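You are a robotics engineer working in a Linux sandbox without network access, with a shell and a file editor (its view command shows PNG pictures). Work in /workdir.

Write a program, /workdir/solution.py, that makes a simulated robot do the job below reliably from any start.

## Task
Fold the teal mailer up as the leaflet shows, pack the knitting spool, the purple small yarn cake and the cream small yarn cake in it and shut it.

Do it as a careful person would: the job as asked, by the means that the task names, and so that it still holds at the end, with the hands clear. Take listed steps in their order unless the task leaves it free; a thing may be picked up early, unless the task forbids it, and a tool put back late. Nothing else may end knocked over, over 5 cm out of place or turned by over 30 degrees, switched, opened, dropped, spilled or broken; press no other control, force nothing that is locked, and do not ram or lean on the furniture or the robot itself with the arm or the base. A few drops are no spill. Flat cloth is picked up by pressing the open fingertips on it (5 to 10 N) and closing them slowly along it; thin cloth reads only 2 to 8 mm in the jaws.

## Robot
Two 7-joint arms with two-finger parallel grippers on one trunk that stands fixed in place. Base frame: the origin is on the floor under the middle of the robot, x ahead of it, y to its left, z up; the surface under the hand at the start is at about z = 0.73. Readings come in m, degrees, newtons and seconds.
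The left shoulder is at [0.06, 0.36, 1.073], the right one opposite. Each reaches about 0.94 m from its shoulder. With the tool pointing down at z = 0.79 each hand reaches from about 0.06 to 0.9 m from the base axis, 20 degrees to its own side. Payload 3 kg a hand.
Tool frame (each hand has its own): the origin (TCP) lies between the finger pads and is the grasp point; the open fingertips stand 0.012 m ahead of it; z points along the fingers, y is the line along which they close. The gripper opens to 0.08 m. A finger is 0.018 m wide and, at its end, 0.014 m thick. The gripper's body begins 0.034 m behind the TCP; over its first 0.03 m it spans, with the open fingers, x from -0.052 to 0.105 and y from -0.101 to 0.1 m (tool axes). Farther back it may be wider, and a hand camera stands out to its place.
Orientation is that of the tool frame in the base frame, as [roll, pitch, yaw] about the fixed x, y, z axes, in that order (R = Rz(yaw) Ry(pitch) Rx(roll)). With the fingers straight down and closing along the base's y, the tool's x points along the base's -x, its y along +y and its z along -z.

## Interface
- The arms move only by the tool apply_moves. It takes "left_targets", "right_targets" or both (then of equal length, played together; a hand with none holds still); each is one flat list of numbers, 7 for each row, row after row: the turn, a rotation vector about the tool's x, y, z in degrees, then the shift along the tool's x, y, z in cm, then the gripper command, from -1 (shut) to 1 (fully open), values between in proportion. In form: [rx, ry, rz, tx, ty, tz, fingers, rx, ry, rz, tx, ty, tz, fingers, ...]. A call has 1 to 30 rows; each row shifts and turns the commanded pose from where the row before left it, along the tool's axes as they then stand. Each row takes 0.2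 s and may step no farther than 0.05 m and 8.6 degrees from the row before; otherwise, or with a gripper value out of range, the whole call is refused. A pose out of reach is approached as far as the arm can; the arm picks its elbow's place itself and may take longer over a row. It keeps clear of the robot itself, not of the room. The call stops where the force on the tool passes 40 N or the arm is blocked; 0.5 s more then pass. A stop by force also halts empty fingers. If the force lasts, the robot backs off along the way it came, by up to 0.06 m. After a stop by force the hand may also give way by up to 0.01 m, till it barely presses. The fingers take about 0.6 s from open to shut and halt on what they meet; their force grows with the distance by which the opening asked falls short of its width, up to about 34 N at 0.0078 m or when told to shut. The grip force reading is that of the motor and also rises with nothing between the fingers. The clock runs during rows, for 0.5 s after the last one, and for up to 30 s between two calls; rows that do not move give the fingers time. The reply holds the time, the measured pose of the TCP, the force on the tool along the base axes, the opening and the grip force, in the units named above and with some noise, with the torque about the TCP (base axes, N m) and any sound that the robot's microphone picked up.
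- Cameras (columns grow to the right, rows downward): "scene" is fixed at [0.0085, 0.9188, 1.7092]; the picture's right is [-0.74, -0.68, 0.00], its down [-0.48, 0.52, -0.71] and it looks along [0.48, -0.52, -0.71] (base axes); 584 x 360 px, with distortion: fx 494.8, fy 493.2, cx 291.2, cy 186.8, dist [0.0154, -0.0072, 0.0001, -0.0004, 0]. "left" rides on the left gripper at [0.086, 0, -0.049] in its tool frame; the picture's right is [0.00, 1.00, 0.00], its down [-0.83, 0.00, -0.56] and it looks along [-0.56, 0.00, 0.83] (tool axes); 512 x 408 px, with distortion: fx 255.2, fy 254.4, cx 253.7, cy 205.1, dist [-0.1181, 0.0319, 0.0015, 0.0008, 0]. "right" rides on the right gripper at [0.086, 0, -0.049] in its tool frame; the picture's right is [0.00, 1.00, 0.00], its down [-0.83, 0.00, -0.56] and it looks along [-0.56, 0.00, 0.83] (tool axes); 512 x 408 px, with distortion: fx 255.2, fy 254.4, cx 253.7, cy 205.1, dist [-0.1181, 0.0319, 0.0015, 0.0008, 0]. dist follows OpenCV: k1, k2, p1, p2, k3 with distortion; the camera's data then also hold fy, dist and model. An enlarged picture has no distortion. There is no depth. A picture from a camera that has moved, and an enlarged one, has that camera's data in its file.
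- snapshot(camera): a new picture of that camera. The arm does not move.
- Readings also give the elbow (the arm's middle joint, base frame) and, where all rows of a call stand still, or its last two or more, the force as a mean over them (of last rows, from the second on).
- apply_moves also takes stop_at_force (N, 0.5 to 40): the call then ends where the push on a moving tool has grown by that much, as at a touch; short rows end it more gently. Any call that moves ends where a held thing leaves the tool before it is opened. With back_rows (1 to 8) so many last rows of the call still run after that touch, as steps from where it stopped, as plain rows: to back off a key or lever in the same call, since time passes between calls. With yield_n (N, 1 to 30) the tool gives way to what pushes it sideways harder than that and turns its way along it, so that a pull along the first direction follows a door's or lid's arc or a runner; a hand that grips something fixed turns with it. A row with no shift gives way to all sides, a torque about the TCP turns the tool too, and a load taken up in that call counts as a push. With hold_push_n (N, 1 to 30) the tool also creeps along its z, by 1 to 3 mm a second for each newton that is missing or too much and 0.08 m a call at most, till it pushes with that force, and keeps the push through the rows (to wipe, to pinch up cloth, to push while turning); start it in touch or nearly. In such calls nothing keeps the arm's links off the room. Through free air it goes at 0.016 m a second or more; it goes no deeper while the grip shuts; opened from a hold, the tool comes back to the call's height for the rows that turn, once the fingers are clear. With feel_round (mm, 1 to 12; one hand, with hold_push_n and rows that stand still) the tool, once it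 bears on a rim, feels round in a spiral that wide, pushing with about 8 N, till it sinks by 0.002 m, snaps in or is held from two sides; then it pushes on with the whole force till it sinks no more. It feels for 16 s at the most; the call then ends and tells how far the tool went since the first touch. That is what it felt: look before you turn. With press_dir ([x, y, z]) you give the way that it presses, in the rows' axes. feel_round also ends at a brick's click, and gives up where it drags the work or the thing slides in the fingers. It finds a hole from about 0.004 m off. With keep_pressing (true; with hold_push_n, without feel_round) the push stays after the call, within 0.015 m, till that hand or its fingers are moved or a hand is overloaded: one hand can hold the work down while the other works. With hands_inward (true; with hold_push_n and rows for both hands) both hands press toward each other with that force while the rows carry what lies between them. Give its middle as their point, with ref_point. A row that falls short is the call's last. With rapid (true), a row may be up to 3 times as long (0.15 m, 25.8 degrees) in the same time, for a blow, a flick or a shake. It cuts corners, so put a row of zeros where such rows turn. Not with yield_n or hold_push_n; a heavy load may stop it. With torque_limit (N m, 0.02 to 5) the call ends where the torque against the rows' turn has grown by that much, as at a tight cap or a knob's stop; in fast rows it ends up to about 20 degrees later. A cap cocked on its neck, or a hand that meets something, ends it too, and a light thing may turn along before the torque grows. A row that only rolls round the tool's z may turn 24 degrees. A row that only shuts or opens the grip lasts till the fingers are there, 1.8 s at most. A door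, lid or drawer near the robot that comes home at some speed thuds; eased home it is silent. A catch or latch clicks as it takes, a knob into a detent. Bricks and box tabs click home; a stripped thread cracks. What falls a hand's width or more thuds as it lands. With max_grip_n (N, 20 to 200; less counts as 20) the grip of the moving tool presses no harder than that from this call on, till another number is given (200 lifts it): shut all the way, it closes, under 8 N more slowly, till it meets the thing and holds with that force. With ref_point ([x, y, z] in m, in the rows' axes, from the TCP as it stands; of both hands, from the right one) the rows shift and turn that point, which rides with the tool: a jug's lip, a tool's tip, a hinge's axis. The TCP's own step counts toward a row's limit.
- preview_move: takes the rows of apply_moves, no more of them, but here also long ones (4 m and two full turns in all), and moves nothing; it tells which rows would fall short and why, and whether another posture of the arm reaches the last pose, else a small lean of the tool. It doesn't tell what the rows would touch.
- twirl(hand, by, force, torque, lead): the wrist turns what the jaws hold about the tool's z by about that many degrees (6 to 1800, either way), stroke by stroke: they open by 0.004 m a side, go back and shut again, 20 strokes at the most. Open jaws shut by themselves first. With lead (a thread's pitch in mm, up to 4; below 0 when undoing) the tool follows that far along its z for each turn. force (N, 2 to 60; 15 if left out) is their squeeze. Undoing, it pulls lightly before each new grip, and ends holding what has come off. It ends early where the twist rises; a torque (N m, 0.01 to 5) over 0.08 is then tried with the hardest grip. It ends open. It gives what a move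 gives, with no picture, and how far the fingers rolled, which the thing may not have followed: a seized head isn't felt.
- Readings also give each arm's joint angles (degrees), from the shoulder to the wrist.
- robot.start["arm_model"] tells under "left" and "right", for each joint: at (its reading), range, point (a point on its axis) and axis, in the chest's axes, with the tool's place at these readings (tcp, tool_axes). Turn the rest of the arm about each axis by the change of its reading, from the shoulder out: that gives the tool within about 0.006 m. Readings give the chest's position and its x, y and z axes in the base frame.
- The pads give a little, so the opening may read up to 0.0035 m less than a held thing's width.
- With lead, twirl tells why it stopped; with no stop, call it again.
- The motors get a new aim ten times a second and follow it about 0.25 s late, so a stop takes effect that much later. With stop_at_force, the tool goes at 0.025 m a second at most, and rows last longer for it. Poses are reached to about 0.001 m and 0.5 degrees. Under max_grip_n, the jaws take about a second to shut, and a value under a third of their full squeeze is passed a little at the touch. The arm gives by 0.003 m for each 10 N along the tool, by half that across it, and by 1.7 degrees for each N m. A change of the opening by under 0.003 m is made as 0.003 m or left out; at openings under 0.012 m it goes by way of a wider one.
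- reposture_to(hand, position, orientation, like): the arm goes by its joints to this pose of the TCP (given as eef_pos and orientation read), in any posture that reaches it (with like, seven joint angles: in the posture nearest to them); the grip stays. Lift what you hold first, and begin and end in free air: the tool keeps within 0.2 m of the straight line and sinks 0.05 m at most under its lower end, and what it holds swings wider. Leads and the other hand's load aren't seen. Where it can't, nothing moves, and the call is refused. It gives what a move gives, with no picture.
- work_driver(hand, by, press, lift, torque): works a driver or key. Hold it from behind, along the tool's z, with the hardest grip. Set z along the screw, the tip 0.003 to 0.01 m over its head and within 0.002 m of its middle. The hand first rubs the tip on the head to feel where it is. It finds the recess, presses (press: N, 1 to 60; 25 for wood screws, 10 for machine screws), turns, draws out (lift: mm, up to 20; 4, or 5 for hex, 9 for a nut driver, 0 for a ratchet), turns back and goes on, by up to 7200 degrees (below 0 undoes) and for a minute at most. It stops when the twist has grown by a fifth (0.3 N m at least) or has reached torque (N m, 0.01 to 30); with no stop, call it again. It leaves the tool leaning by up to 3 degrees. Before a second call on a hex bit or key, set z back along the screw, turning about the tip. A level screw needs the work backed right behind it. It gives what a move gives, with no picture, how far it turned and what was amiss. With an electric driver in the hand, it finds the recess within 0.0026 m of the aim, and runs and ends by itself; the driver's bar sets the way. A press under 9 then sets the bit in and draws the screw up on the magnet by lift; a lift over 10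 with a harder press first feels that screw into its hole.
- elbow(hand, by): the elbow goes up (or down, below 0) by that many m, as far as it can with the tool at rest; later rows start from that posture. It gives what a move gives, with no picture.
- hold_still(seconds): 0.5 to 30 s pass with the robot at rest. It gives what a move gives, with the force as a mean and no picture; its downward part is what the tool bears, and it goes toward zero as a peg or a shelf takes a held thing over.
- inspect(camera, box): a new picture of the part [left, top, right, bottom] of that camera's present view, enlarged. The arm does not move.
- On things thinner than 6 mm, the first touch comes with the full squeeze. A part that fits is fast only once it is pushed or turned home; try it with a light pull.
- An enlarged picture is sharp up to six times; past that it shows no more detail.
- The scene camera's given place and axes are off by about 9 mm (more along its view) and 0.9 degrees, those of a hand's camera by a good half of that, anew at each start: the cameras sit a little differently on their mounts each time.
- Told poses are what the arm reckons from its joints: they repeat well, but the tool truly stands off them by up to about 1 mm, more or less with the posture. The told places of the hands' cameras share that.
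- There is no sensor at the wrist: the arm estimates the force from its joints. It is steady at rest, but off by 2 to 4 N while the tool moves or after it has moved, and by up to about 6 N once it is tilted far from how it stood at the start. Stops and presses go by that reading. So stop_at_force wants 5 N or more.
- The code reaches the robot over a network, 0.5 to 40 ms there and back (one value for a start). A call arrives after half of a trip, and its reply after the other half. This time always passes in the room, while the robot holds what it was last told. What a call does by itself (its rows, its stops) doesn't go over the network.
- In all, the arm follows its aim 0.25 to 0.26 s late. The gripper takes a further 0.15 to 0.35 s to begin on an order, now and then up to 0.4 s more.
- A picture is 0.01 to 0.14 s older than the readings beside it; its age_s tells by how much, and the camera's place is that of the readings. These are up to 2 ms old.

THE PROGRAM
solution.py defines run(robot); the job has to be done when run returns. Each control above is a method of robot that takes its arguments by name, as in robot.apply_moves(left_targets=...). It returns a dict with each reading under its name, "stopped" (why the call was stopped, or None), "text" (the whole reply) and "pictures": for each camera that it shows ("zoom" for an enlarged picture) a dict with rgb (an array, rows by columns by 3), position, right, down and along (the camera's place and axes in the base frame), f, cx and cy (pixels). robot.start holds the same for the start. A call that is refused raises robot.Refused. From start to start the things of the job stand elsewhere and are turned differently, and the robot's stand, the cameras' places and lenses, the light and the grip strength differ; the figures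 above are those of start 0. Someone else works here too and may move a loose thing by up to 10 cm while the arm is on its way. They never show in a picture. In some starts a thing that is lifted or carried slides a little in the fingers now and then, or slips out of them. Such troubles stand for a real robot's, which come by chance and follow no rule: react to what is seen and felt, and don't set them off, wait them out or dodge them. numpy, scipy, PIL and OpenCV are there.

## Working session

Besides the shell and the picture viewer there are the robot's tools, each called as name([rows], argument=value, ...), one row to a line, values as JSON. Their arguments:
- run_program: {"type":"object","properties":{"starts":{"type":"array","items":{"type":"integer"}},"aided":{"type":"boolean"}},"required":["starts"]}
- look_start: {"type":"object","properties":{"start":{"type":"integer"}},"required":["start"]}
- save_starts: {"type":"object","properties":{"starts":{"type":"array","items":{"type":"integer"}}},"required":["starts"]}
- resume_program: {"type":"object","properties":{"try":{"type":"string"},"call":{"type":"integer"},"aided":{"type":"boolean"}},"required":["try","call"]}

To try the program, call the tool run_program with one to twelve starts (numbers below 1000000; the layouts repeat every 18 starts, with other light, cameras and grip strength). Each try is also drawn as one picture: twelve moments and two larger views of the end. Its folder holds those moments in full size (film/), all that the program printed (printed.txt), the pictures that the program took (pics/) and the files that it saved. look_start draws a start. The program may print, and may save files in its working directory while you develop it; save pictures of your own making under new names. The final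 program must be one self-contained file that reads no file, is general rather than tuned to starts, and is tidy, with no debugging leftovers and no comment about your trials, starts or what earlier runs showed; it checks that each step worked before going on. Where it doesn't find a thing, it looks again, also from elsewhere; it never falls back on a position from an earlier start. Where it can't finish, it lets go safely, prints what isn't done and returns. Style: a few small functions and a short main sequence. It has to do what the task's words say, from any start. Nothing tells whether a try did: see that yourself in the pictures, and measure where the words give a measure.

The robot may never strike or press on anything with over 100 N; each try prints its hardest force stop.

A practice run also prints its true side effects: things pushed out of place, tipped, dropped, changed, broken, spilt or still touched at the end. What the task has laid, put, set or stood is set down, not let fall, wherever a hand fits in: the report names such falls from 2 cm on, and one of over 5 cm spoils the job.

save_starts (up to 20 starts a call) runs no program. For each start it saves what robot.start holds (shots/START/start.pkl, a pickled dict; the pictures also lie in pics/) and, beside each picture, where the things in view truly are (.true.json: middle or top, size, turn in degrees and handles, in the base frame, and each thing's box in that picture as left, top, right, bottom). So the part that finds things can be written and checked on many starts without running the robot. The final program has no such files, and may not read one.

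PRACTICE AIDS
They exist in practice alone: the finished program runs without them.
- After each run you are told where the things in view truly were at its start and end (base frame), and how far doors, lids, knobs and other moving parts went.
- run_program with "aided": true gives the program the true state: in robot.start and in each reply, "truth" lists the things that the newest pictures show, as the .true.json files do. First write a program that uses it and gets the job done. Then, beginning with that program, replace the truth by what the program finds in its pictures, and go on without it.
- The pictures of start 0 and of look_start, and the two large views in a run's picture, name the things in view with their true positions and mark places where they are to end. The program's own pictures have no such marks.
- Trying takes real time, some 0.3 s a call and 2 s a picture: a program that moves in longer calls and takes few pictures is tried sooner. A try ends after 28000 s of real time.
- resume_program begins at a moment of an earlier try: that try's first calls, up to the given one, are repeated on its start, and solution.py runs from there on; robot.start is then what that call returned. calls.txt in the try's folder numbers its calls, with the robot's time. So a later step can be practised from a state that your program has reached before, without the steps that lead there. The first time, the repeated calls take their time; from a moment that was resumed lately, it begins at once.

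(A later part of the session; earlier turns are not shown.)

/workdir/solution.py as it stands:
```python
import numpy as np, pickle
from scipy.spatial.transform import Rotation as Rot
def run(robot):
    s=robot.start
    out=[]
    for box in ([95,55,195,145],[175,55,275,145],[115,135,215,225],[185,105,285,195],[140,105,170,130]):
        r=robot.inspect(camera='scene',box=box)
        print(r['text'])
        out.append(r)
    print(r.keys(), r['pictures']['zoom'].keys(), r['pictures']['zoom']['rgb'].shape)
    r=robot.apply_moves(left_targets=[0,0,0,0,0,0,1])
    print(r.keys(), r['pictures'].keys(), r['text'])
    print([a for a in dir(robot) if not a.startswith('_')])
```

run_program(starts=[0], aided=true)

```text
start 0: the program ran to its end; ended at 1 s after 6 calls; force stops 0; side effects: none; picture: runs/002_start0/film.png
truly, at the start (base frame, m): teal mailer middle [0.548, 0.198, 0.731], turned -66.0 degrees; knitting spool middle [0.736, -0.217, 0.751], turned 124.0 degrees; teal mailer inside top [0.552, 0.2, 0.733], turned -66.0 degrees; small yarn cake middle [0.661, -0.253, 0.753], turned -56.0 degrees; small yarn cake middle [0.604, -0.321, 0.753], turned -16.0 degrees; wooden tray middle [0.668, -0.263, 0.737], turned 124.0 degrees; teal mailer back wall middle [0.625, 0.233, 0.731], turned to -0.0 degrees (shut 90.0, open 0.0); teal mailer lid middle [0.7, 0.266, 0.731], turned to -0.0 degrees (shut 90.0, open 0.0); teal mailer left back ear middle [0.577, 0.337, 0.731], turned to 0.0 degrees (shut 90.0, open 0.0); teal mailer left lid wing middle [0.66, 0.36, 0.731], turned to 0.0 degrees (shut 90.0, open 0.0); teal mailer left outer wall middle [0.499, 0.309, 0.731], turned to -0.0 degrees (shut 90.0, open 0.0); teal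 mailer right back ear middle [0.67, 0.127, 0.731], turned to 0.0 degrees (shut 90.0, open 0.0); teal mailer right lid wing middle [0.743, 0.173, 0.731], turned to 0.0 degrees (shut 90.0, open 0.0); teal mailer left wall top middle [0.486, 0.337, 0.731], turned to 0.0 degrees (shut 90.0, open 0.0); teal mailer tuck flap middle [0.772, 0.298, 0.731], turned to -0.0 degrees (shut 90.0, open 0.0); teal mailer right outer wall middle [0.597, 0.088, 0.731], turned to -0.0 degrees (shut 90.0, open 0.0)
truly, at the end (base frame, m): teal mailer middle [0.548, 0.198, 0.731], turned -66.0 degrees; knitting spool middle [0.736, -0.217, 0.751], turned 124.0 degrees; teal mailer inside top [0.552, 0.2, 0.733], turned -66.0 degrees; small yarn cake middle [0.661, -0.253, 0.753], turned -56.0 degrees; small yarn cake middle [0.604, -0.321, 0.753], turned -16.0 degrees; wooden tray middle [0.668, -0.263, 0.737], turned 124.0 degrees; teal mailer back wall middle [0.625, 0.233, 0.731], turned to -0.0 degrees (shut 90.0, open 0.0); teal mailer lid middle [0.7, 0.266, 0.731], turned to -0.0 degrees (shut 90.0, open 0.0); teal mailer left back ear middle [0.577, 0.337, 0.731], turned to 0.0 degrees (shut 90.0, open 0.0); teal mailer left lid wing middle [0.66, 0.36, 0.731], turned to 0.0 degrees (shut 90.0, open 0.0); teal mailer left outer wall middle [0.499, 0.309, 0.731], turned to -0.0 degrees (shut 90.0, open 0.0); teal mailer right back ear middle [0.67, 0.127, 0.731], turned to 0.0 degrees (shut 90.0, open 0.0); teal mailer right lid wing middle [0.743, 0.173, 0.731], turned to 0.0 degrees (shut 90.0, open 0.0); teal mailer left wall top middle [0.486, 0.337, 0.731], turned to 0.0 degrees (shut 90.0, open 0.0); teal mailer tuck flap middle [0.772, 0.298, 0.731], turned to -0.0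 degrees (shut 90.0, open 0.0); teal mailer right outer wall middle [0.597, 0.088, 0.731], turned to -0.0 degrees (shut 90.0, open 0.0)
truly, parts that move: teal mailer back wall turns from 90 (shut) to 0 (open) degrees: -0 at the start, -0 to -0 on the way, -0 at the end; teal mailer lid turns from 90 (shut) to 0 (open) degrees: -0 at the start, -0 to -0 on the way, -0 at the end; teal mailer left back ear turns from 90 (shut) to 0 (open) degrees: 0 at the start, 0 to 0 on the way, 0 at the end; teal mailer left lid wing turns from 90 (shut) to 0 (open) degrees: 0 at the start, 0 to 0 on the way, 0 at the end; teal mailer left outer wall turns from 90 (shut) to 0 (open) degrees: -0 at the start, -0 to -0 on the way, -0 at the end; teal mailer right back ear turns from 90 (shut) to 0 (open) degrees: 0 at the start, 0 to 0 on the way, 0 at the end; teal mailer right lid wing turns from 90 (shut) to 0 (open) degrees: 0 at the start, 0 to 0 on the way, 0 at the end; teal mailer left wall top turns from 90 (shut) to 0 (open) degrees: 0 at the start, 0 to 0 on the way, 0 at the end
3.98 times; it has an f, cx and cy of its own
3.98 times; it has an f, cx and cy of its own
3.98 times; it has an f, cx and cy of its own
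3.98 times; it has an f, cx and cy of its own
14.33 times; it has an f, cx and cy of its own
dict_keys(['stopped', 'text', '14.33 times; it has an f, cx and cy of its own', 'truth', 'pictures']) dict_keys(['position', 'right', 'down', 'along', 'f', 'cx', 'cy', 'age_s', 'rgb']) (359, 584, 3)
dict_keys(['stopped', 'text', 'clock', 'left_eef_pos', 'left_orientation', 'left_ft_force', 'left_mean force', 'left_ft_torque', 'left_gripper_width', 'left_grasp_force', 'left_joint angles', 'left_elbow', 'right_eef_pos', 'right_orientation', 'right_ft_force', 'right_mean force', 'right_ft_torque', 'right_gripper_width', 'right_grasp_force', 'right_joint angles', 'right_elbow', "left joints allow a turn about the tool's z of", 'chest position', 'chest axes', 'truth', 'pictures']) dict_keys([]) clock: 0.9
left_eef_pos: [0.6195, 0.2536, 1.0569]
left_orientation: [-180.0, 0.0, -179.9]
left_ft_force: [-0.1, 0.0, 0.0]
left_mean force: [-0.01, 0.0, 0.0]
left_ft_torque: [-0.01, -0.01, 0.0]
left_gripper_width: 0.0799
left_grasp_force: 0.1
left_joint angles: [6.6, 4.5, 4.3, 115.1, -0.4, 60.4, 11.1]
left_elbow: [0.165, 0.342, 1.382]
right_eef_pos: [0.5216, -0.2545, 0.9888]
right_orientation: [180.0, 0.0, 180.0]
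right_ft_force: [0.1, -0.1, 0.1]
right_mean force: [0.11, -0.13, 0.06]
right_ft_torque: [0.01, 0.02, -0.02]
right_gripper_width: 0.0799
right_grasp_force: 0.1
right_joint angles: [7.4, -6.2, 5.4, 139.0, 0.8, 47.2, 12.2]
right_elbow: [0.106, -0.346, 1.3961]
left joints allow a turn about the tool's z of: [220.0, -100.0]
chest position: [0.0001, -0.0001, 1.073]
chest axes: [[1.0, 0.0, 0.0], [0.0, 1.0, 0.0], [0.0, 0.0, 1.0]]
['Refused', 'start']
```

```bash
cd /workdir; ls -R runs | head -40; cat runs/002_start0/calls.txt; python3 -c "
import json,pickle,numpy as np
for i in range(18):
    T={}
    for c in ['scene','left','right']:
        d=json.load(open(f'shots/{i}/pics/000_{c}.true.json'))
        k=0
        for e in d['things']:
            n=e['name']
            if n=='small yarn cake': n+=str(k);k+=1
            T[n]=e
    s=pickle.load(open(f'shots/{i}/start.pkl','rb'))
    m=T['teal mailer']
    print(i,m['centre'],m['size'],m['yaw'],'tray',T['wooden tray']['centre'],T['wooden tray']['yaw'],'spool',T['knitting spool']['centre'],T['knitting spool']['yaw'],T['knitting spool']['size'],T['small yarn cake0']['size'], s['left_eef_pos'],s['right_eef_pos'], [n for n in T if not n.startswith('teal') and n not in('wooden tray','knitting spool','small yarn cake0','small yarn cake1')], s['arm_model']['left']['point'][0])
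"
```

```text
runs:
002_start0

runs/002_start0:
calls.txt
film
film.png
pics
printed.txt
solution.py

runs/002_start0/film:
00_0s.png
01_0s.png
02_0s.png
03_0s.png
04_0s.png
05_0s.png
06_1s.png
07_1s.png
08_1s.png
09_1s.png
10_1s.png
11_1s.png

runs/002_start0/pics:
000_left.json
000_left.png
000_right.json
000_right.png
000_scene.json
000_scene.png
001_zoom.json
001_zoom.png
002_zoom.json
002_zoom.png
003_zoom.json
003_zoom.png
004_zoom.json
004_zoom.png
1 0.1 s inspect
2 0.1 s inspect
3 0.1 s inspect
4 0.1 s inspect
5 0.2 s inspect
6 0.9 s apply_moves
0 [0.548, 0.198, 0.731] [0.186, 0.113, 0.003] -66.0 tray [0.668, -0.263, 0.737] 124.0 spool [0.736, -0.217, 0.751] 124.0 [0.092, 0.034, 0.034] [0.054, 0.054, 0.038] [0.6195, 0.2538, 1.0568] [0.5216, -0.2544, 0.9887] [] [0.06, 0.36, 0.0]
1 [0.572, 0.075, 0.731] [0.186, 0.113, 0.003] -30.0 tray [0.626, -0.203, 0.737] -100.0 spool [0.545, -0.19, 0.751] -100.0 [0.092, 0.034, 0.034] [0.054, 0.054, 0.038] [0.5239, 0.1324, 0.9655] [0.528, -0.3088, 0.9701] [] [0.06, 0.36, 0.0]
2 [0.661, 0.242, 0.731] [0.186, 0.113, 0.003] -68.0 tray [0.722, -0.118, 0.737] 97.0 spool [0.803, -0.108, 0.751] 97.0 [0.092, 0.034, 0.034] [0.054, 0.054, 0.038] [0.4768, 0.1987, 0.9978] [0.5784, -0.1523, 1.0204] [] [0.06, 0.36, 0.0]
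3 [0.569, 0.21, 0.731] [0.186, 0.113, 0.003] -124.0 tray [0.609, -0.198, 0.737] -161.0 spool [0.581, -0.121, 0.751] -161.0 [0.092, 0.034, 0.034] [0.054, 0.054, 0.038] [0.6105, 0.2647, 0.9848] [0.624, -0.2437, 0.9928] [] [0.06, 0.36, 0.0]
4 [0.525, 0.085, 0.731] [0.186, 0.113, 0.003] -105.0 tray [0.668, -0.272, 0.737] 42.0 spool [0.723, -0.333, 0.751] 42.0 [0.092, 0.034, 0.034] [0.054, 0.054, 0.038] [0.609, 0.2147, 1.0312] [0.4425, -0.3256, 1.0542] [] [0.06, 0.36, 0.0]Traceback (most recent call last):
  File "<string>", line 14, in <module>
    print(i,m['centre'],m['size'],m['yaw'],'tray',T['wooden tray']['centre'],T['wooden tray']['yaw'],'spool',T['knitting spool']['centre'],T['knitting spool']['yaw'],T['knitting spool']['size'],T['small yarn cake0']['size'], s['left_eef_pos'],s['right_eef_pos'], [n for n in T if not n.startswith('teal') and n not in('wooden tray','knitting spool','small yarn cake0','small yarn cake1')], s['arm_model']['left']['point'][0])
                                                  ~^^^^^^^^^^^^^^^
KeyError: 'wooden tray'
```

```bash
cd /workdir; python3 -c "
import json,pickle,numpy as np
for i in range(18):
    T={}
    for c in ['scene','left','right']:
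        d=json.load(open(f'shots/{i}/pics/000_{c}.true.json'))
        k=0
        for e in d['things']:
            n=e['name']
            if n=='small yarn cake': n+=str(k);k+=1
            T[n]=e
    s=pickle.load(open(f'shots/{i}/start.pkl','rb'))
    m=T['teal mailer']
    g=lambda n,k:T.get(n,{}).get(k)
    print(i,m['centre'],m['size'],m['yaw'],'tray',g('wooden tray','centre'),g('wooden tray','yaw'),'spool',g('knitting spool','centre'),g('knitting spool','yaw'),g('knitting spool','size'),g('small yarn cake0','centre'),g('small yarn cake1','centre'), [n for n in T if not n.startswith('teal') and n not in('wooden tray','knitting spool','small yarn cake0','small yarn cake1')], s['chest position'])
from PIL import Image
W=Image.new('RGB',(584*2,360*3))
for i in range(5):
    W.paste(Image.open(f'runs/002_start0/pics/00{i+1}_zoom.png'),((i%2)*584,(i//2)*360))
W.save('v/a.png')
"
```

```text
0 [0.548, 0.198, 0.731] [0.186, 0.113, 0.003] -66.0 tray [0.668, -0.263, 0.737] 124.0 spool [0.736, -0.217, 0.751] 124.0 [0.092, 0.034, 0.034] [0.661, -0.253, 0.753] [0.604, -0.321, 0.753] [] [0.0001, -0.0001, 1.073]
1 [0.572, 0.075, 0.731] [0.186, 0.113, 0.003] -30.0 tray [0.626, -0.203, 0.737] -100.0 spool [0.545, -0.19, 0.751] -100.0 [0.092, 0.034, 0.034] [0.624, -0.215, 0.753] [0.711, -0.205, 0.753] [] [-0.0001, -0.0001, 1.073]
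2 [0.661, 0.242, 0.731] [0.186, 0.113, 0.003] -68.0 tray [0.722, -0.118, 0.737] 97.0 spool [0.803, -0.108, 0.751] 97.0 [0.092, 0.034, 0.034] [0.721, -0.106, 0.753] [0.639, -0.14, 0.753] [] [-0.0001, 0.0001, 1.0729]
3 [0.569, 0.21, 0.731] [0.186, 0.113, 0.003] -124.0 tray [0.609, -0.198, 0.737] -161.0 spool [0.581, -0.121, 0.751] -161.0 [0.092, 0.034, 0.034] [0.597, -0.202, 0.753] [0.647, -0.275, 0.753] [] [0.0, -0.0001, 1.0732]
4 [0.525, 0.085, 0.731] [0.186, 0.113, 0.003] -105.0 tray [0.668, -0.272, 0.737] 42.0 spool [0.723, -0.333, 0.751] 42.0 [0.092, 0.034, 0.034] [0.677, -0.264, 0.753] [0.602, -0.217, 0.753] [] [-0.0002, 0.0, 1.0728]
5 [0.573, 0.131, 0.731] [0.186, 0.113, 0.003] -84.0 tray None None spool [0.518, -0.199, 0.751] -108.0 [0.092, 0.034, 0.034] [0.593, -0.235, 0.753] [0.681, -0.238, 0.753] [] [-0.0001, 0.0001, 1.0731]
6 [0.561, 0.161, 0.731] [0.186, 0.113, 0.003] -106.0 tray None None spool [0.691, -0.181, 0.751] 119.0 [0.092, 0.034, 0.034] [0.614, -0.211, 0.753] [0.551, -0.274, 0.753] [] [0.0001, 0.0, 1.073]
7 [0.579, 0.201, 0.731] [0.186, 0.113, 0.003] 40.0 tray [0.598, -0.24, 0.737] 155.0 spool [0.632, -0.165, 0.751] 155.0 [0.092, 0.034, 0.034] [0.587, -0.235, 0.753] [0.572, -0.322, 0.753] [] [0.0, -0.0002, 1.0731]
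8 [0.608, 0.213, 0.731] [0.186, 0.113, 0.003] -73.0 tray [0.703, -0.163, 0.737] -143.0 spool [0.652, -0.098, 0.751] -143.0 [0.092, 0.034, 0.034] [0.693, -0.17, 0.753] [0.764, -0.223, 0.753] [] [0.0, -0.0002, 1.0729]
9 [0.588, 0.118, 0.731] [0.186, 0.113, 0.003] -29.0 tray None None spool [0.619, -0.325, 0.751] -17.0 [0.092, 0.034, 0.034] [0.654, -0.25, 0.753] [0.656, -0.162, 0.753] [] [0.0001, -0.0, 1.0731]
10 [0.542, 0.079, 0.731] [0.186, 0.113, 0.003] -123.0 tray [0.536, -0.281, 0.737] 93.0 spool [0.618, -0.276, 0.751] 93.0 [0.092, 0.034, 0.034] [0.535, -0.269, 0.753] [0.452, -0.297, 0.753] [] [0.0001, -0.0, 1.0731]
11 [0.548, 0.238, 0.731] [0.186, 0.113, 0.003] -116.0 tray [0.681, -0.178, 0.737] -115.0 spool [0.606, -0.144, 0.751] -115.0 [0.092, 0.034, 0.034] [0.676, -0.189, 0.753] [0.763, -0.203, 0.753] [] [0.0001, -0.0, 1.0729]
12 [0.596, 0.164, 0.731] [0.186, 0.113, 0.003] -110.0 tray [0.583, -0.26, 0.737] -22.0 spool [0.553, -0.337, 0.751] -22.0 [0.092, 0.034, 0.034] [0.594, -0.265, 0.753] [0.603, -0.177, 0.753] [] [-0.0, -0.0001, 1.0731]
13 [0.647, 0.132, 0.731] [0.186, 0.113, 0.003] 0.0 tray [0.594, -0.248, 0.737] -104.0 spool [0.514, -0.228, 0.751] -104.0 [0.092, 0.034, 0.034] [0.591, -0.259, 0.753] [0.679, -0.257, 0.753] [] [0.0, 0.0, 1.0731]
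14 [0.519, 0.135, 0.731] [0.186, 0.113, 0.003] -122.0 tray [0.692, -0.174, 0.737] -76.0 spool [0.613, -0.196, 0.751] -76.0 [0.092, 0.034, 0.034] [0.695, -0.186, 0.753] [0.771, -0.142, 0.753] [] [0.0001, 0.0001, 1.073]
15 [0.54, 0.154, 0.731] [0.186, 0.113, 0.003] -64.0 tray [0.545, -0.203, 0.737] 5.0 spool [0.553, -0.284, 0.751] 5.0 [0.092, 0.034, 0.034] [0.557, -0.201, 0.753] [0.526, -0.119, 0.753] [] [-0.0, -0.0001, 1.0732]
16 [0.599, 0.174, 0.731] [0.186, 0.113, 0.003] -103.0 tray [0.644, -0.2, 0.737] -171.0 spool [0.629, -0.12, 0.751] -171.0 [0.092, 0.034, 0.034] [0.632, -0.202, 0.753] [0.669, -0.282, 0.753] [] [-0.0001, 0.0001, 1.0729]
17 [0.609, 0.22, 0.731] [0.186, 0.113, 0.003] -81.0 tray None None spool [0.601, -0.184, 0.751] -48.0 [0.092, 0.034, 0.034] [0.669, -0.137, 0.753] [0.716, -0.062, 0.753] [] [0.0001, 0.0, 1.0731]
```

View /workdir/v/a.png

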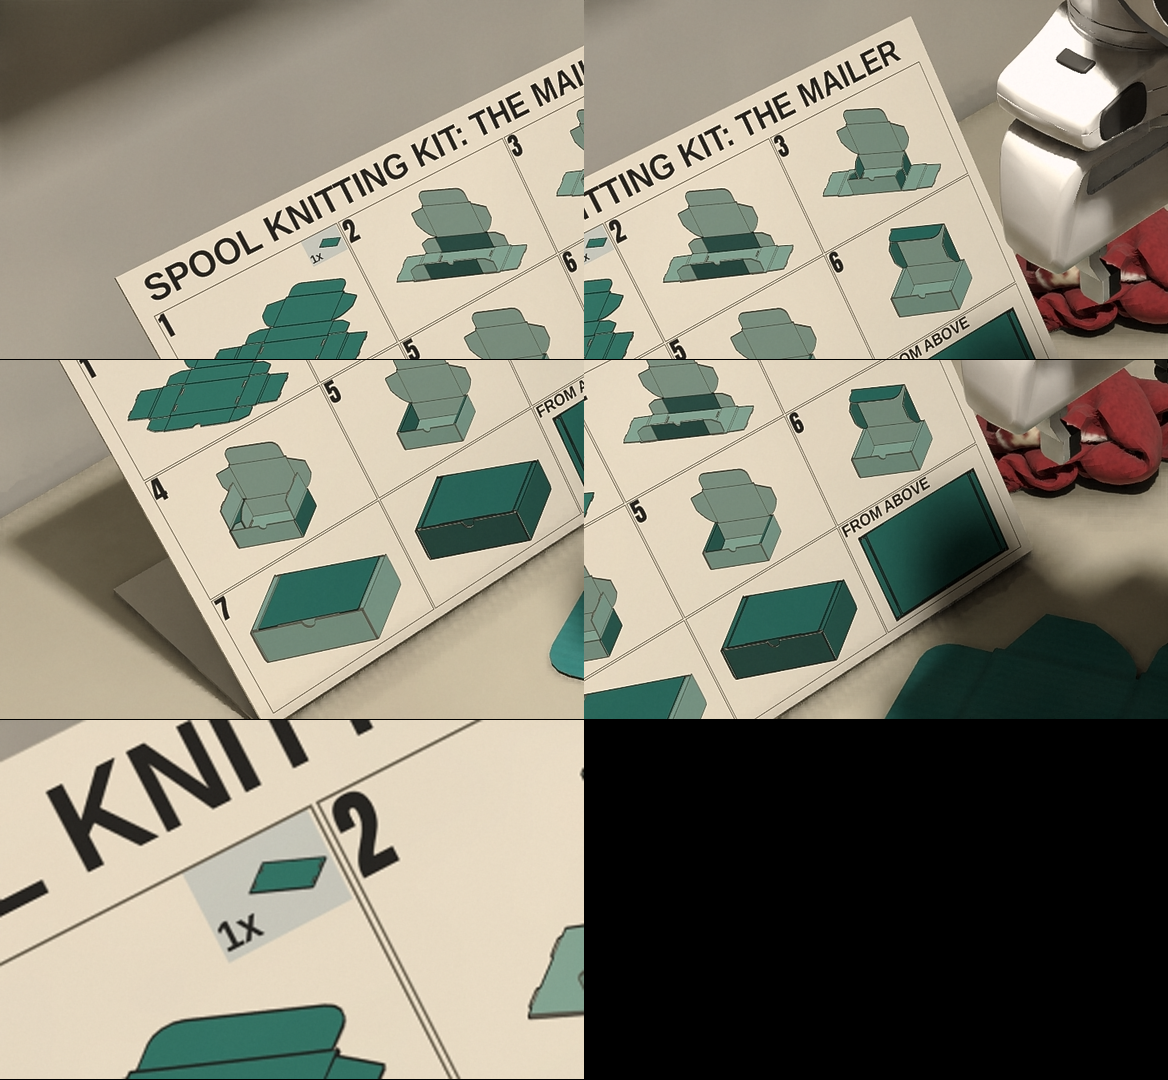

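```bash
cd /workdir; mkdir -p dev; cat > dev/lib0.py <<'EOF'
import numpy as np, pickle, time
import cv2
from scipy.spatial.transform import Rotation as Rot
np.set_printoptions(precision=4, suppress=True, linewidth=200)
def unit(v):
    v=np.asarray(v,float); return v/np.linalg.norm(v)
def frame(z,x):
    z=unit(z); x=np.asarray(x,float); x=unit(x-z*(x@z)); return np.column_stack([x,np.cross(z,x),z])
def rz(d): return Rot.from_euler('z',d,degrees=True).as_matrix()
def ry(d): return Rot.from_euler('y',d,degrees=True).as_matrix()
def rx(d): return Rot.from_euler('x',d,degrees=True).as_matrix()
DOWN=frame([0,0,-1],[-1,0,0])
class Rig:
    def __init__(s,robot):
        s.robot=robot; s.r=robot.start; s.truth=robot.start.get('truth')
        s.p={};s.R={};s.g={}
        for h in('left','right'):
            s.sync(h); s.g[h]=s.r[h+'_gripper_width']/0.04-1
            s.g[h]=float(np.clip(s.g[h],-1,1))
    def pos(s,h): return np.array(s.r[h+'_eef_pos'])
    def rot(s,h): return Rot.from_euler('xyz',s.r[h+'_orientation'],degrees=True).as_matrix()
    def F(s,h): return np.array(s.r[h+'_ft_force'])
    def sync(s,h): s.p[h]=s.pos(h); s.R[h]=s.rot(h)
    def rows(s,h,ways,counts):
        out=[];p,R,g=s.p[h],s.R[h],s.g[h]
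        for (p1,R1,g1),n in zip(ways,counts):
            w=Rot.from_matrix(R.T@R1).as_rotvec()/n; d=(p1-p)/n
            for i in range(n):
                out.append(list(np.degrees(w))+list(100*R.T@d)+[g1]); R=R@Rot.from_rotvec(w).as_matrix()
            p,g=p1,g1
        s.p[h],s.R[h],s.g[h]=p,R,g
        return out
    def fill(s,h,ways):
        if isinstance(ways,tuple): ways=[ways]
        out=[];p,R,g=s.p[h],s.R[h],s.g[h]
        for w in ways:
            w=tuple(w)+(None,)*(3-len(w))
            p=p if w[0] is None else np.array(w[0],float); R=R if w[1] is None else w[1]; g=g if w[2] is None else w[2]
            out.append((p,R,g))
        return out
    def go(s,left=None,right=None,step=0.04,turn=8.0,**kw):
        W={h:s.fill(h,w) for h,w in(('left',left),('right',right)) if w is not None}
        n=max(len(w) for w in W.values())
        for h in W: W[h]+= [W[h][-1]]*(n-len(W[h]))
        counts=np.ones(n,int)
        for h,w in W.items():
            p,R=s.p[h],s.R[h]
            for i,(p1,R1,g) in enumerate(w):
                a=np.degrees(Rot.from_matrix(R.T@R1).magnitude())
                counts[i]=max(counts[i],int(np.ceil(np.linalg.norm(p1-p)/step-1e-6)),int(np.ceil(a/turn-1e-6)));p,R=p1,R1
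        rows={h:s.rows(h,W[h],counts) for h in W}
        N=counts.sum()
        for k in range(0,N,30):
            s.r=s.robot.apply_moves(**{h+'_targets':[float(x) for r in rows[h][k:k+30] for x in r] for h in W},**kw)
            if s.r['stopped']:
                for h in W: s.sync(h)
                break
        return s.r['stopped']
    def show(s,tag=''):
        print(tag,'t',s.r['clock'],'stopped',s.r['stopped'],[k+':'+str(s.r[k]) for k in s.r if 'sound' in k or 'heard' in k])
        for h in('left','right'):
            print('   ',h,s.pos(h),'err mm',np.round(1000*(s.pos(h)-s.p[h]),1),'deg',np.round(np.degrees(Rot.from_matrix(s.rot(h)@s.R[h].T).as_rotvec()),1),'F',s.F(h),'w',s.r[h+'_gripper_width'],s.r[h+'_grasp_force'],s.r[h+'_joint angles'])
    def snap(s,cam,box=None):
        r=s.robot.snapshot(camera=cam) if box is None else s.robot.inspect(camera=cam,box=[int(b) for b in box])
        s.truth=r.get('truth')
        return r['pictures'][cam if box is None else 'zoom']
    def things(s):
        t=s.truth
        if isinstance(t,dict): t=t['things']
        return {e['name']:e for e in t}
    def angles(s):
        T=s.things(); m=T.get('teal mailer',{})
        print('   TRUTH',m.get('centre'),m.get('yaw'),m.get('tilt'),{k[12:]:e['now'] for k,e in T.items() if 'now' in e})
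def project(pic,P):
    P=np.atleast_2d(P)-pic['position']
    x=P@pic['right'];y=P@pic['down'];z=P@pic['along'];x=x/z;y=y/z
    if pic.get('dist') is not None:
        k1,k2,p1,p2,k3=pic['dist'];r2=x*x+y*y;q=1+k1*r2+k2*r2*r2+k3*r2**3
        x,y=x*q+2*p1*x*y+p2*(r2+2*x*x),y*q+p1*(r2+2*y*y)+2*p2*x*y
    return np.column_stack([pic['f']*x+pic['cx'],pic.get('fy',pic['f'])*y+pic['cy']])
EOF
cat > dev/e1.py <<'EOF'
def run(robot):
    g=Rig(robot); print(type(g.truth)); T=g.things(); m=T['teal mailer']
    M=rz(m['yaw']); c=np.array(m['centre'])
    g.go(right=([0.5,-0.35,1.0],))
    R=rz(m['yaw']+90)@ry(34)@DOWN
    cam=c+M@[0,0.06,0]+[0,0,0.32]
    g.go(left=(cam-R@[0.086,0,-0.049],R)); g.show()
    pics=[g.snap('left')]; g.angles()
    for u in (-0.14,0,0.14):
        for v in (-0.07,0.03,0.13,0.23):
            q=project(pics[0],c+M@[u,v,0])[0]
            pics.append(g.snap('left',[q[0]-64,q[1]-51,q[0]+64,q[1]+51]))
    pickle.dump(pics,open('blank.pkl','wb'))
    # look at the right gripper from the left camera
    R=rz(-90)@ry(-56)@DOWN
    g.go(left=([0.55,0.1,1.0],R,1),right=([0.55,-0.15,1.0],DOWN,0.0)); g.show()
    p=g.snap('left'); q=project(p,g.pos('right')+[0,0,0.03])[0]
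    P=[g.snap('left',[q[0]-128,q[1]-102,q[0]+128,q[1]+102])]
    g.go(right=([0.55,-0.15,1.0],rz(90)@DOWN,0.0)); g.show()
    P.append(g.snap('left',[q[0]-128,q[1]-102,q[0]+128,q[1]+102]))
    q=project(p,g.pos('right')+[0,0,0.01])[0]
    P.append(g.snap('left',[q[0]-50,q[1]-40,q[0]+50,q[1]+40]))
    g.go(right=[(None,None,-1)]*5); g.show()
    P.append(g.snap('left',[q[0]-50,q[1]-40,q[0]+50,q[1]+40]))
    g.go(right=([0.55,-0.15,1.0],DOWN,-1)); g.show()
    P.append(g.snap('left',[q[0]-50,q[1]-40,q[0]+50,q[1]+40]))
    pickle.dump(P,open('grip.pkl','wb'))
    # press on the table
    g.go(right=([0.55,-0.05,0.85],DOWN,-1),left=([0.55,0.3,1.0],DOWN))
    g.go(right=([0.5,-0.08,0.76],DOWN,-1));g.show()
    g.go(right=([0.5,-0.08,0.735],),step=0.003,stop_at_force=5);g.show();print(g.r['text'])
    g.go(right=(None,));g.show()
    for i in range(3):
        g.go(right=(g.p['right']-[0,0,0.001],));g.show()
    for i in range(3):
        g.go(right=(None,));g.show()
    g.go(right=(g.p['right']+[0,0,0.1],));g.show()
EOF
cat dev/lib0.py dev/e1.py > solution.py
```

```text
(no output)
```

run_program(starts=[0], aided=true)

```text
start 0: the program ran to its end; ended at 28 s after 36 calls; force stops 0; side effects: none; picture: runs/003_start0/film.png
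truly, at the start (base frame, m): teal mailer middle [0.548, 0.198, 0.731], turned -66.0 degrees; knitting spool middle [0.736, -0.217, 0.751], turned 124.0 degrees; teal mailer inside top [0.552, 0.2, 0.733], turned -66.0 degrees; small yarn cake middle [0.661, -0.253, 0.753], turned -56.0 degrees; small yarn cake middle [0.604, -0.321, 0.753], turned -16.0 degrees; wooden tray middle [0.668, -0.263, 0.737], turned 124.0 degrees; teal mailer back wall middle [0.625, 0.233, 0.731], turned to -0.0 degrees (shut 90.0, open 0.0); teal mailer lid middle [0.7, 0.266, 0.731], turned to -0.0 degrees (shut 90.0, open 0.0); teal mailer left back ear middle [0.577, 0.337, 0.731], turned to 0.0 degrees (shut 90.0, open 0.0); teal mailer left lid wing middle [0.66, 0.36, 0.731], turned to 0.0 degrees (shut 90.0, open 0.0); teal mailer left outer wall middle [0.499, 0.309, 0.731], turned to -0.0 degrees (shut 90.0, open 0.0); teal mailer right back ear middle [0.67, 0.127, 0.731], turned to 0.0 degrees (shut 90.0, open 0.0); teal mailer right lid wing middle [0.743, 0.173, 0.731], turned to 0.0 degrees (shut 90.0, open 0.0); teal mailer left wall top middle [0.486, 0.337, 0.731], turned to 0.0 degrees (shut 90.0, open 0.0); teal mailer tuck flap middle [0.772, 0.298, 0.731], turned to -0.0 degrees (shut 90.0, open 0.0); teal mailer right outer wall middle [0.597, 0.088, 0.731], turned to -0.0 degrees (shut 90.0, open 0.0)
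truly, at the end (base frame, m): teal mailer middle [0.548, 0.198, 0.731], turned -66.0 degrees; knitting spool middle [0.736, -0.217, 0.751], turned 124.0 degrees; teal mailer inside top [0.552, 0.2, 0.733], turned -66.0 degrees; small yarn cake middle [0.661, -0.253, 0.753], turned -56.0 degrees; small yarn cake middle [0.604, -0.321, 0.753], turned -16.0 degrees; teal mailer right front ear middle [0.519, 0.06, 0.731], turned to -0.0 degrees (shut 90.0, open 0.0); teal mailer right inner wall middle [0.622, 0.032, 0.731], turned to 0.0 degrees (shut 90.0, open 0.0); teal mailer right wall top middle [0.609, 0.06, 0.731], turned to 0.0 degrees (shut 90.0, open 0.0); teal mailer right outer wall middle [0.597, 0.088, 0.731], turned to -0.0 degrees (shut 90.0, open 0.0); teal mailer front wall middle [0.471, 0.165, 0.731], turned to 0.0 degrees (shut 90.0, open 0.0); wooden tray middle [0.668, -0.263, 0.737], turned 124.0 degrees; teal mailer left back ear middle [0.577, 0.337, 0.731], turned to 0.0 degrees (shut 90.0, open 0.0); teal mailer left outer wall middle [0.499, 0.309, 0.731], turned to -0.0 degrees (shut 90.0, open 0.0); teal mailer left wall top middle [0.486, 0.337, 0.731], turned to 0.0 degrees (shut 90.0, open 0.0); teal mailer left inner wall middle [0.474, 0.365, 0.731], turned to 0.0 degrees (shut 90.0, open 0.0); teal mailer back wall middle [0.625, 0.233, 0.731], turned to -0.0 degrees (shut 90.0, open 0.0)
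truly, parts that move: teal mailer back wall turns from 90 (shut) to 0 (open) degrees: -0 at the start, -0 to -0 on the way, -0 at the end; teal mailer lid turns from 90 (shut) to 0 (open) degrees: -0 at the start, -0 to -0 on the way, -0 at the end; teal mailer left back ear turns from 90 (shut) to 0 (open) degrees: 0 at the start, 0 to 0 on the way, 0 at the end; teal mailer left lid wing turns from 90 (shut) to 0 (open) degrees: 0 at the start, 0 to 0 on the way, 0 at the end; teal mailer left outer wall turns from 90 (shut) to 0 (open) degrees: -0 at the start, -0 to -0 on the way, -0 at the end; teal mailer right back ear turns from 90 (shut) to 0 (open) degrees: 0 at the start, 0 to 0 on the way, 0 at the end; teal mailer right lid wing turns from 90 (shut) to 0 (open) degrees: 0 at the start, 0 to 0 on the way, 0 at the end; teal mailer left wall top turns from 90 (shut) to 0 (open) degrees: 0 at the start, 0 to 0 on the way, 0 at the end
2  0.4 -0.2] deg [ 0.4 -0.2  0.1] F [ 1.6  0.3 -1. ] w 0.0799 0.1 [-18.6, -4.4, 25.5, 134.6, 1.9, 49.3, 5.8]
    right [ 0.4998 -0.0792  0.7424] err mm [0. 0. 0.] deg [ 0.1  0.  -0. ] F [1.2 0.4 0. ] w 0.0 26.4 [23.5, 33.6, 7.2, 129.4, -13.1, 17.6, 41.8]
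 t 23.2 stopped None []
    left [0.5502 0.3004 0.9998] err mm [ 0.2  0.4 -0.2] deg [ 0.4 -0.2  0.1] F [ 1.6  0.3 -0.9] w 0.0799 0.1 [-18.6, -4.4, 25.5, 134.6, 1.9, 49.3, 5.8]
    right [ 0.4998 -0.0792  0.7424] err mm [0. 0. 1.] deg [0. 0. 0.] F [ 0.5 -0.3  2.7] w 0.0 26.1 [23.5, 33.6, 7.2, 129.4, -13.1, 17.6, 41.9]
 t 23.9 stopped None []
    left [0.5501 0.3003 0.9999] err mm [ 0.1  0.3 -0.1] deg [ 0.4 -0.2  0.1] F [ 1.5  0.4 -1. ] w 0.0799 0.1 [-18.6, -4.4, 25.5, 134.6, 1.9, 49.3, 5.8]
    right [ 0.4998 -0.0792  0.7424] err mm [0. 0. 2.] deg [0. 0. 0.] F [-0.2 -0.8  4.8] w 0.0 26.2 [23.5, 33.6, 7.2, 129.4, -13.1, 17.6, 41.9]
 t 24.7 stopped None []
    left [0.5501 0.3003 0.9999] err mm [ 0.1  0.3 -0.1] deg [ 0.4 -0.2  0.1] F [ 1.6  0.4 -1. ] w 0.0799 0.0 [-18.6, -4.4, 25.5, 134.6, 1.9, 49.3, 5.8]
    right [ 0.4998 -0.0792  0.7424] err mm [0. 0. 3.] deg [0. 0. 0.] F [-1.2 -1.4  7.5] w 0.0 26.6 [23.5, 33.6, 7.2, 129.4, -13.1, 17.6, 41.9]
 t 25.4 stopped None []
    left [0.5501 0.3003 0.9999] err mm [ 0.1  0.3 -0.1] deg [ 0.4 -0.2  0.1] F [ 1.6  0.4 -1. ] w 0.0799 0.1 [-18.6, -4.4, 25.5, 134.6, 1.9, 49.3, 5.8]
    right [ 0.4998 -0.0792  0.7424] err mm [0. 0. 3.] deg [0. 0. 0.] F [-1.1 -1.2  7.5] w 0.0 26.5 [23.5, 33.6, 7.2, 129.4, -13.1, 17.6, 41.9]
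 t 26.1 stopped None []
    left [0.5501 0.3003 0.9999] err mm [ 0.1  0.3 -0.1] deg [ 0.4 -0.2  0.1] F [ 1.6  0.4 -1. ] w 0.0799 0.1 [-18.6, -4.4, 25.5, 134.6, 1.9, 49.3, 5.8]
    right [ 0.4998 -0.0792  0.7424] err mm [0. 0. 3.] deg [0. 0. 0.] F [-1.1 -1.2  7.5] w 0.0 26.4 [23.5, 33.6, 7.2, 129.4, -13.1, 17.6, 41.9]
 t 26.8 stopped None []
    left [0.5501 0.3003 0.9999] err mm [ 0.1  0.3 -0.1] deg [ 0.4 -0.2  0.1] F [ 1.6  0.4 -1. ] w 0.0799 0.0 [-18.6, -4.4, 25.5, 134.6, 1.9, 49.3, 5.8]
    right [ 0.4998 -0.0792  0.7424] err mm [0. 0. 3.] deg [0. 0. 0.] F [-1.  -1.3  7.6] w 0.0 26.6 [23.5, 33.6, 7.2, 129.4, -13.1, 17.6, 41.9]
 t 27.9 stopped None []
    left [0.5504 0.3004 0.9997] err mm [ 0.4  0.4 -0.3] deg [ 0.4 -0.1  0.1] F [-0.3  0.6 -0.3] w 0.0799 0.0 [-18.6, -4.4, 25.5, 134.6, 1.9, 49.4, 5.8]
    right [ 0.4996 -0.0797  0.8393] err mm [-0.2 -0.5 -0.1] deg [ 0.1  0.  -0. ] F [ 0.9  0.4 -1.3] w 0.0 26.5 [19.8, 19.1, 11.9, 133.2, -8.0, 28.3, 38.1]
```

```bash
cd /workdir; head -70 runs/003_start0/printed.txt; ls runs/003_start0; cat > dev/rect.py <<'EOF'
exec(open('dev/lib0.py').read())
pics=pickle.load(open('runs/003_start0/blank.pkl','rb'))
c=np.array([0.548,0.198,0.733]);M=rz(-66.2)
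S=3500
us=np.arange(-0.22,0.22,1/S);vs=np.arange(0.29,-0.125,-1/S)
U,V=np.meshgrid(us,vs);P=c+np.stack([U.ravel(),V.ravel(),0*U.ravel()],1)@M.T
out=None
for p in pics:
    q=project(p,P).astype(np.float32).reshape(*U.shape,2)
    im=cv2.remap(p['rgb'],q[...,0],q[...,1],cv2.INTER_LINEAR)
    ok=(q[...,0]>1)&(q[...,0]<p['rgb'].shape[1]-2)&(q[...,1]>1)&(q[...,1]<p['rgb'].shape[0]-2)
    if out is None: out=im
    else: out[ok]=im[ok]
out=(255*(out/255.)**0.6).astype(np.uint8)
for u in np.arange(-0.2,0.21,0.05):
    x=int((u-us[0])*S);cv2.line(out,(x,0),(x,15),(255,0,0),1);cv2.putText(out,'%.0f'%(u*1000),(x,28),0,0.5,(255,0,0))
for v in np.arange(-0.1,0.28,0.05):
    y=int((vs[0]-v)*S);cv2.line(out,(0,y),(15,y),(255,0,0),1);cv2.putText(out,'%.0f'%(v*1000),(18,y),0,0.5,(255,0,0))
cv2.imwrite('v/blank.png',out[...,::-1])
G=pickle.load(open('runs/003_start0/grip.pkl','rb'))
W=np.zeros((408*2,512*3,3),np.uint8)
for i,p in enumerate(G):
    a=p['rgb'];W[(i//3)*408:(i//3)*408+a.shape[0],(i%3)*512:(i%3)*512+a.shape[1]]=(255*(a/255.)**0.6).astype(np.uint8)
cv2.imwrite('v/grip.png',W[...,::-1])
EOF
python3 dev/rect.py
```

```text
<class 'list'>
 t 2.9 stopped None []
    left [0.6424 0.2397 0.9627] err mm [-0.5 -0.6  0.4] deg [ 0.  -0.1 -0.3] F [-1.3  0.4  0.4] w 0.0799 0.0 [3.4, 32.9, 3.4, 86.4, 14.6, 90.8, 26.7]
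    right [ 0.4996 -0.3502  1.0008] err mm [-0.4 -0.2  0.8] deg [0. 0. 0.] F [ 0.5  0.3 -1.1] w 0.0799 0.0 [2.3, -13.0, -1.1, 144.4, -0.3, 48.6, 1.5]
   TRUTH [0.548, 0.198, 0.731] -66.0 0 {'back wall': -0.0, 'lid': -0.0, 'right back ear': 0.0, 'left back ear': 0.0, 'right lid wing': 0.0, 'left lid wing': 0.0, 'tuck flap': -0.0, 'right outer wall': -0.0, 'left outer wall': -0.0, 'right wall top': 0.0, 'left wall top': 0.0}
 t 7.2 stopped None []
    left [0.5506 0.0999 0.9997] err mm [ 0.6 -0.1 -0.3] deg [-0.  -0.4  0.1] F [-0.6  2.2  0. ] w 0.0799 0.1 [-5.6, 5.6, 21.8, 131.3, 73.2, 54.0, -126.7]
    right [ 0.5494 -0.1499  1.0004] err mm [-0.6  0.1  0.4] deg [0.  0.1 0. ] F [ 0.6 -0.1  0.8] w 0.04 0.0 [12.1, 2.3, 11.2, 126.9, -0.6, 51.0, 23.7]
 t 10.2 stopped None []
    left [0.5505 0.0995 0.9996] err mm [ 0.5 -0.5 -0.4] deg [-0.  -0.2  0.1] F [-0.8  1.8  0.1] w 0.0799 0.1 [-5.6, 5.6, 21.8, 131.3, 73.2, 54.0, -126.5]
    right [ 0.5497 -0.1499  1.0006] err mm [-0.3  0.1  0.6] deg [-0.1  0.2 -0. ] F [0.4 0.5 0.5] w 0.04 0.0 [10.4, 2.4, 12.9, 126.7, -0.7, 51.1, -66.3]
 t 12.2 stopped None []
    left [0.5505 0.0995 0.9996] err mm [ 0.5 -0.5 -0.4] deg [-0.  -0.2  0.1] F [-0.8  1.8  0.1] w 0.0799 0.0 [-5.6, 5.6, 21.8, 131.3, 73.2, 54.0, -126.5]
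    right [ 0.5496 -0.1499  1.0006] err mm [-0.4  0.1  0.6] deg [-0.1  0.2 -0.1] F [0.4 0.5 0.5] w 0.0 26.2 [10.4, 2.4, 12.9, 126.8, -0.7, 51.1, -66.2]
 t 15.2 stopped None []
    left [0.5505 0.0995 0.9996] err mm [ 0.5 -0.5 -0.4] deg [-0.  -0.2  0.1] F [-0.8  1.8  0.2] w 0.0799 0.1 [-5.6, 5.6, 21.8, 131.3, 73.2, 54.0, -126.5]
    right [ 0.5495 -0.1503  1.0003] err mm [-0.5 -0.3  0.3] deg [ 0.1 -0.  -0.1] F [1.2 0.8 0.3] w 0.0 25.7 [12.1, 2.2, 11.2, 127.0, -0.5, 50.8, 23.6]
 t 19.4 stopped None []
    left [0.5501 0.3003 0.9999] err mm [ 0.1  0.3 -0.1] deg [ 0.4 -0.2  0.1] F [ 0.7 -0.3 -0.8] w 0.0799 0.1 [-18.6, -4.4, 25.5, 134.6, 1.9, 49.3, 5.8]
    right [ 0.4988 -0.0802  0.761 ] err mm [-1.2 -0.2  1. ] deg [0.1 0.  0.1] F [ 1.2 -0.3 -0.1] w 0.0 26.0 [22.6, 30.6, 8.2, 130.7, -12.5, 19.2, 41.3]
 t 21.8 stopped stopped in row 9 (right hand): the force on the tool changed by as much as was asked; the commanded pose now lies on the row's line, as far along as the tool got []
    left [0.5502 0.3003 0.9998] err mm [ 0.2  0.3 -0.2] deg [ 0.4 -0.2  0.1] F [ 1.5  0.3 -0.9] w 0.0799 0.1 [-18.6, -4.4, 25.5, 134.6, 1.9, 49.3, 5.8]
    right [ 0.4998 -0.0792  0.7424] err mm [0. 0. 0.] deg [0. 0. 0.] F [ 1.2  0.4 -0.1] w 0.0 26.5 [23.5, 33.6, 7.2, 129.4, -13.1, 17.6, 41.8]
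clock: 21.8
left_eef_pos: [0.5502, 0.3003, 0.9998]
left_orientation: [179.6, 0.2, -179.9]
left_ft_force: [1.5, 0.3, -0.9]
left_ft_torque: [-0.07, 0.16, 0.09]
left_gripper_width: 0.0799
left_grasp_force: 0.1
left_joint angles: [-18.6, -4.4, 25.5, 134.6, 1.9, 49.3, 5.8]
left_elbow: [0.1192, 0.3422, 1.394]
right_eef_pos: [0.4998, -0.0792, 0.7424]
right_orientation: [-180.0, 0.0, -179.9]
right_ft_force: [1.2, 0.4, -0.1]
right_ft_torque: [-0.08, 0.03, -0.02]
right_gripper_width: 0.0
right_grasp_force: 26.5
right_joint angles: [23.5, 33.6, 7.2, 129.4, -13.1, 17.6, 41.8]
right_elbow: [0.279, -0.254, 1.2909]
right joints allow a turn about the tool's z of: [130.0, -290.0]
chest position: [0.0001, -0.0001, 1.073]
chest axes: [[1.0, 0.0, 0.0], [0.0, 1.0, 0.0], [0.0, 0.0, 1.0]]
stopped in row 9 (right hand): the force on the tool changed by as much as was asked; the commanded pose now lies on the row's line, as far along as the tool got
 t 22.5 stopped None []
    left [0.5502 0.3004 0.9998] err mm [ 0.2  0.4 -0.2] deg [ 0.4 -0.2  0.1] F [ 1.6  0.3 -1. ] w 0.0799 0.1 [-18.6, -4.4, 25.5, 134.6, 1.9, 49.3, 5.8]
    right [ 0.4998 -0.0792  0.7424] err mm [0. 0. 0.] deg [ 0.1  0.  -0. ] F [1.2 0.4 0. ] w 0.0 26.4 [23.5, 33.6, 7.2, 129.4, -13.1, 17.6, 41.8]
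 t 23.2 stopped None []
    left [0.5502 0.3004 0.9998] err mm [ 0.2  0.4 -0.2] deg [ 0.4 -0.2  0.1] F [ 1.6  0.3 -0.9] w 0.0799 0.1 [-18.6, -4.4, 25.5, 134.6, 1.9, 49.3, 5.8]
    right [ 0.4998 -0.0792  0.7424] err mm [0. 0. 1.] deg [0. 0. 0.] F [ 0.5 -0.3  2.7] w 0.0 26.1 [23.5, 33.6, 7.2, 129.4, -13.1, 17.6, 41.9]
 t 23.9 stopped None []
    left [0.5501 0.3003 0.9999] err mm [ 0.1  0.3 -0.1] deg [ 0.4 -0.2  0.1] F [ 1.5  0.4 -1. ] w 0.0799 0.1 [-18.6, -4.4, 25.5, 134.6, 1.9, 49.3, 5.8]
    right [ 0.4998 -0.0792  0.7424] err mm [0. 0. 2.] deg [0. 0. 0.] F [-0.2 -0.8  4.8] w 0.0 26.2 [23.5, 33.6, 7.2, 129.4, -13.1, 17.6, 41.9]
 t 24.7 stopped None []
    left [0.5501 0.3003 0.9999] err mm [ 0.1  0.3 -0.1] deg [ 0.4 -0.2  0.1] F [ 1.6  0.4 -1. ] w 0.0799 0.0 [-18.6, -4.4, 25.5, 134.6, 1.9, 49.3, 5.8]
    right [ 0.4998 -0.0792  0.7424] err mm [0. 0. 3.] deg [0. 0. 0.] F [-1.2 -1.4  7.5] w 0.0 26.6 [23.5, 33.6, 7.2, 129.4, -13.1, 17.6, 41.9]
 t 25.4 stopped None []
    left [0.5501 0.3003 0.9999] err mm [ 0.1  0.3 -0.1] deg [ 0.4 -0.2  0.1] F [ 1.6  0.4 -1. ] w 0.0799 0.1 [-18.6, -4.4, 25.5, 134.6, 1.9, 49.3, 5.8]
    right [ 0.4998 -0.0792  0.7424] err mm [0. 0. 3.] deg [0. 0. 0.] F [-1.1 -1.2  7.5] w 0.0 26.5 [23.5, 33.6, 7.2, 129.4, -13.1, 17.6, 41.9]
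 t 26.1 stopped None []
    left [0.5501 0.3003 0.9999] err mm [ 0.1  0.3 -0.1] deg [ 0.4 -0.2  0.1] F [ 1.6  0.4 -1. ] w 0.0799 0.1 [-18.6, -4.4, 25.5, 134.6, 1.9, 49.3, 5.8]
    right [ 0.4998 -0.0792  0.7424] err mm [0. 0. 3.] deg [0. 0. 0.] F [-1.1 -1.2  7.5] w 0.0 26.4 [23.5, 33.6, 7.2, 129.4, -13.1, 17.6, 41.9]
 t 26.8 stopped None []
    left [0.5501 0.3003 0.9999] err mm [ 0.1  0.3 -0.1] deg [ 0.4 -0.2  0.1] F [ 1.6  0.4 -1. ] w 0.0799 0.0 [-18.6, -4.4, 25.5, 134.6, 1.9, 49.3, 5.8]
    right [ 0.4998 -0.0792  0.7424] err mm [0. 0. 3.] deg [0. 0. 0.] F [-1.  -1.3  7.6] w 0.0 26.6 [23.5, 33.6, 7.2, 129.4, -13.1, 17.6, 41.9]
 t 27.9 stopped None []
    left [0.5504 0.3004 0.9997] err mm [ 0.4  0.4 -0.3] deg [ 0.4 -0.1  0.1] F [-0.3  0.6 -0.3] w 0.0799 0.0 [-18.6, -4.4, 25.5, 134.6, 1.9, 49.4, 5.8]
    right [ 0.4996 -0.0797  0.8393] err mm [-0.2 -0.5 -0.1] deg [ 0.1  0.  -0. ] F [ 0.9  0.4 -1.3] w 0.0 26.5 [19.8, 19.1, 11.9, 133.2, -8.0, 28.3, 38.1]
blank.pkl
calls.txt
film
film.png
grip.pkl
pics
printed.txt
solution.pyTraceback (most recent call last):
  File "/workdir/dev/rect.py", line 23, in <module>
    a=p['rgb'];W[(i//3)*408:(i//3)*408+a.shape[0],(i%3)*512:(i%3)*512+a.shape[1]]=(255*(a/255.)**0.6).astype(np.uint8)
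               ~^^^^^^^^^^^^^^^^^^^^^^^^^^^^^^^^^^^^^^^^^^^^^^^^^^^^^^^^^^^^^^^^^
ValueError: could not broadcast input array from shape (410,512,3) into shape (408,512,3)
```

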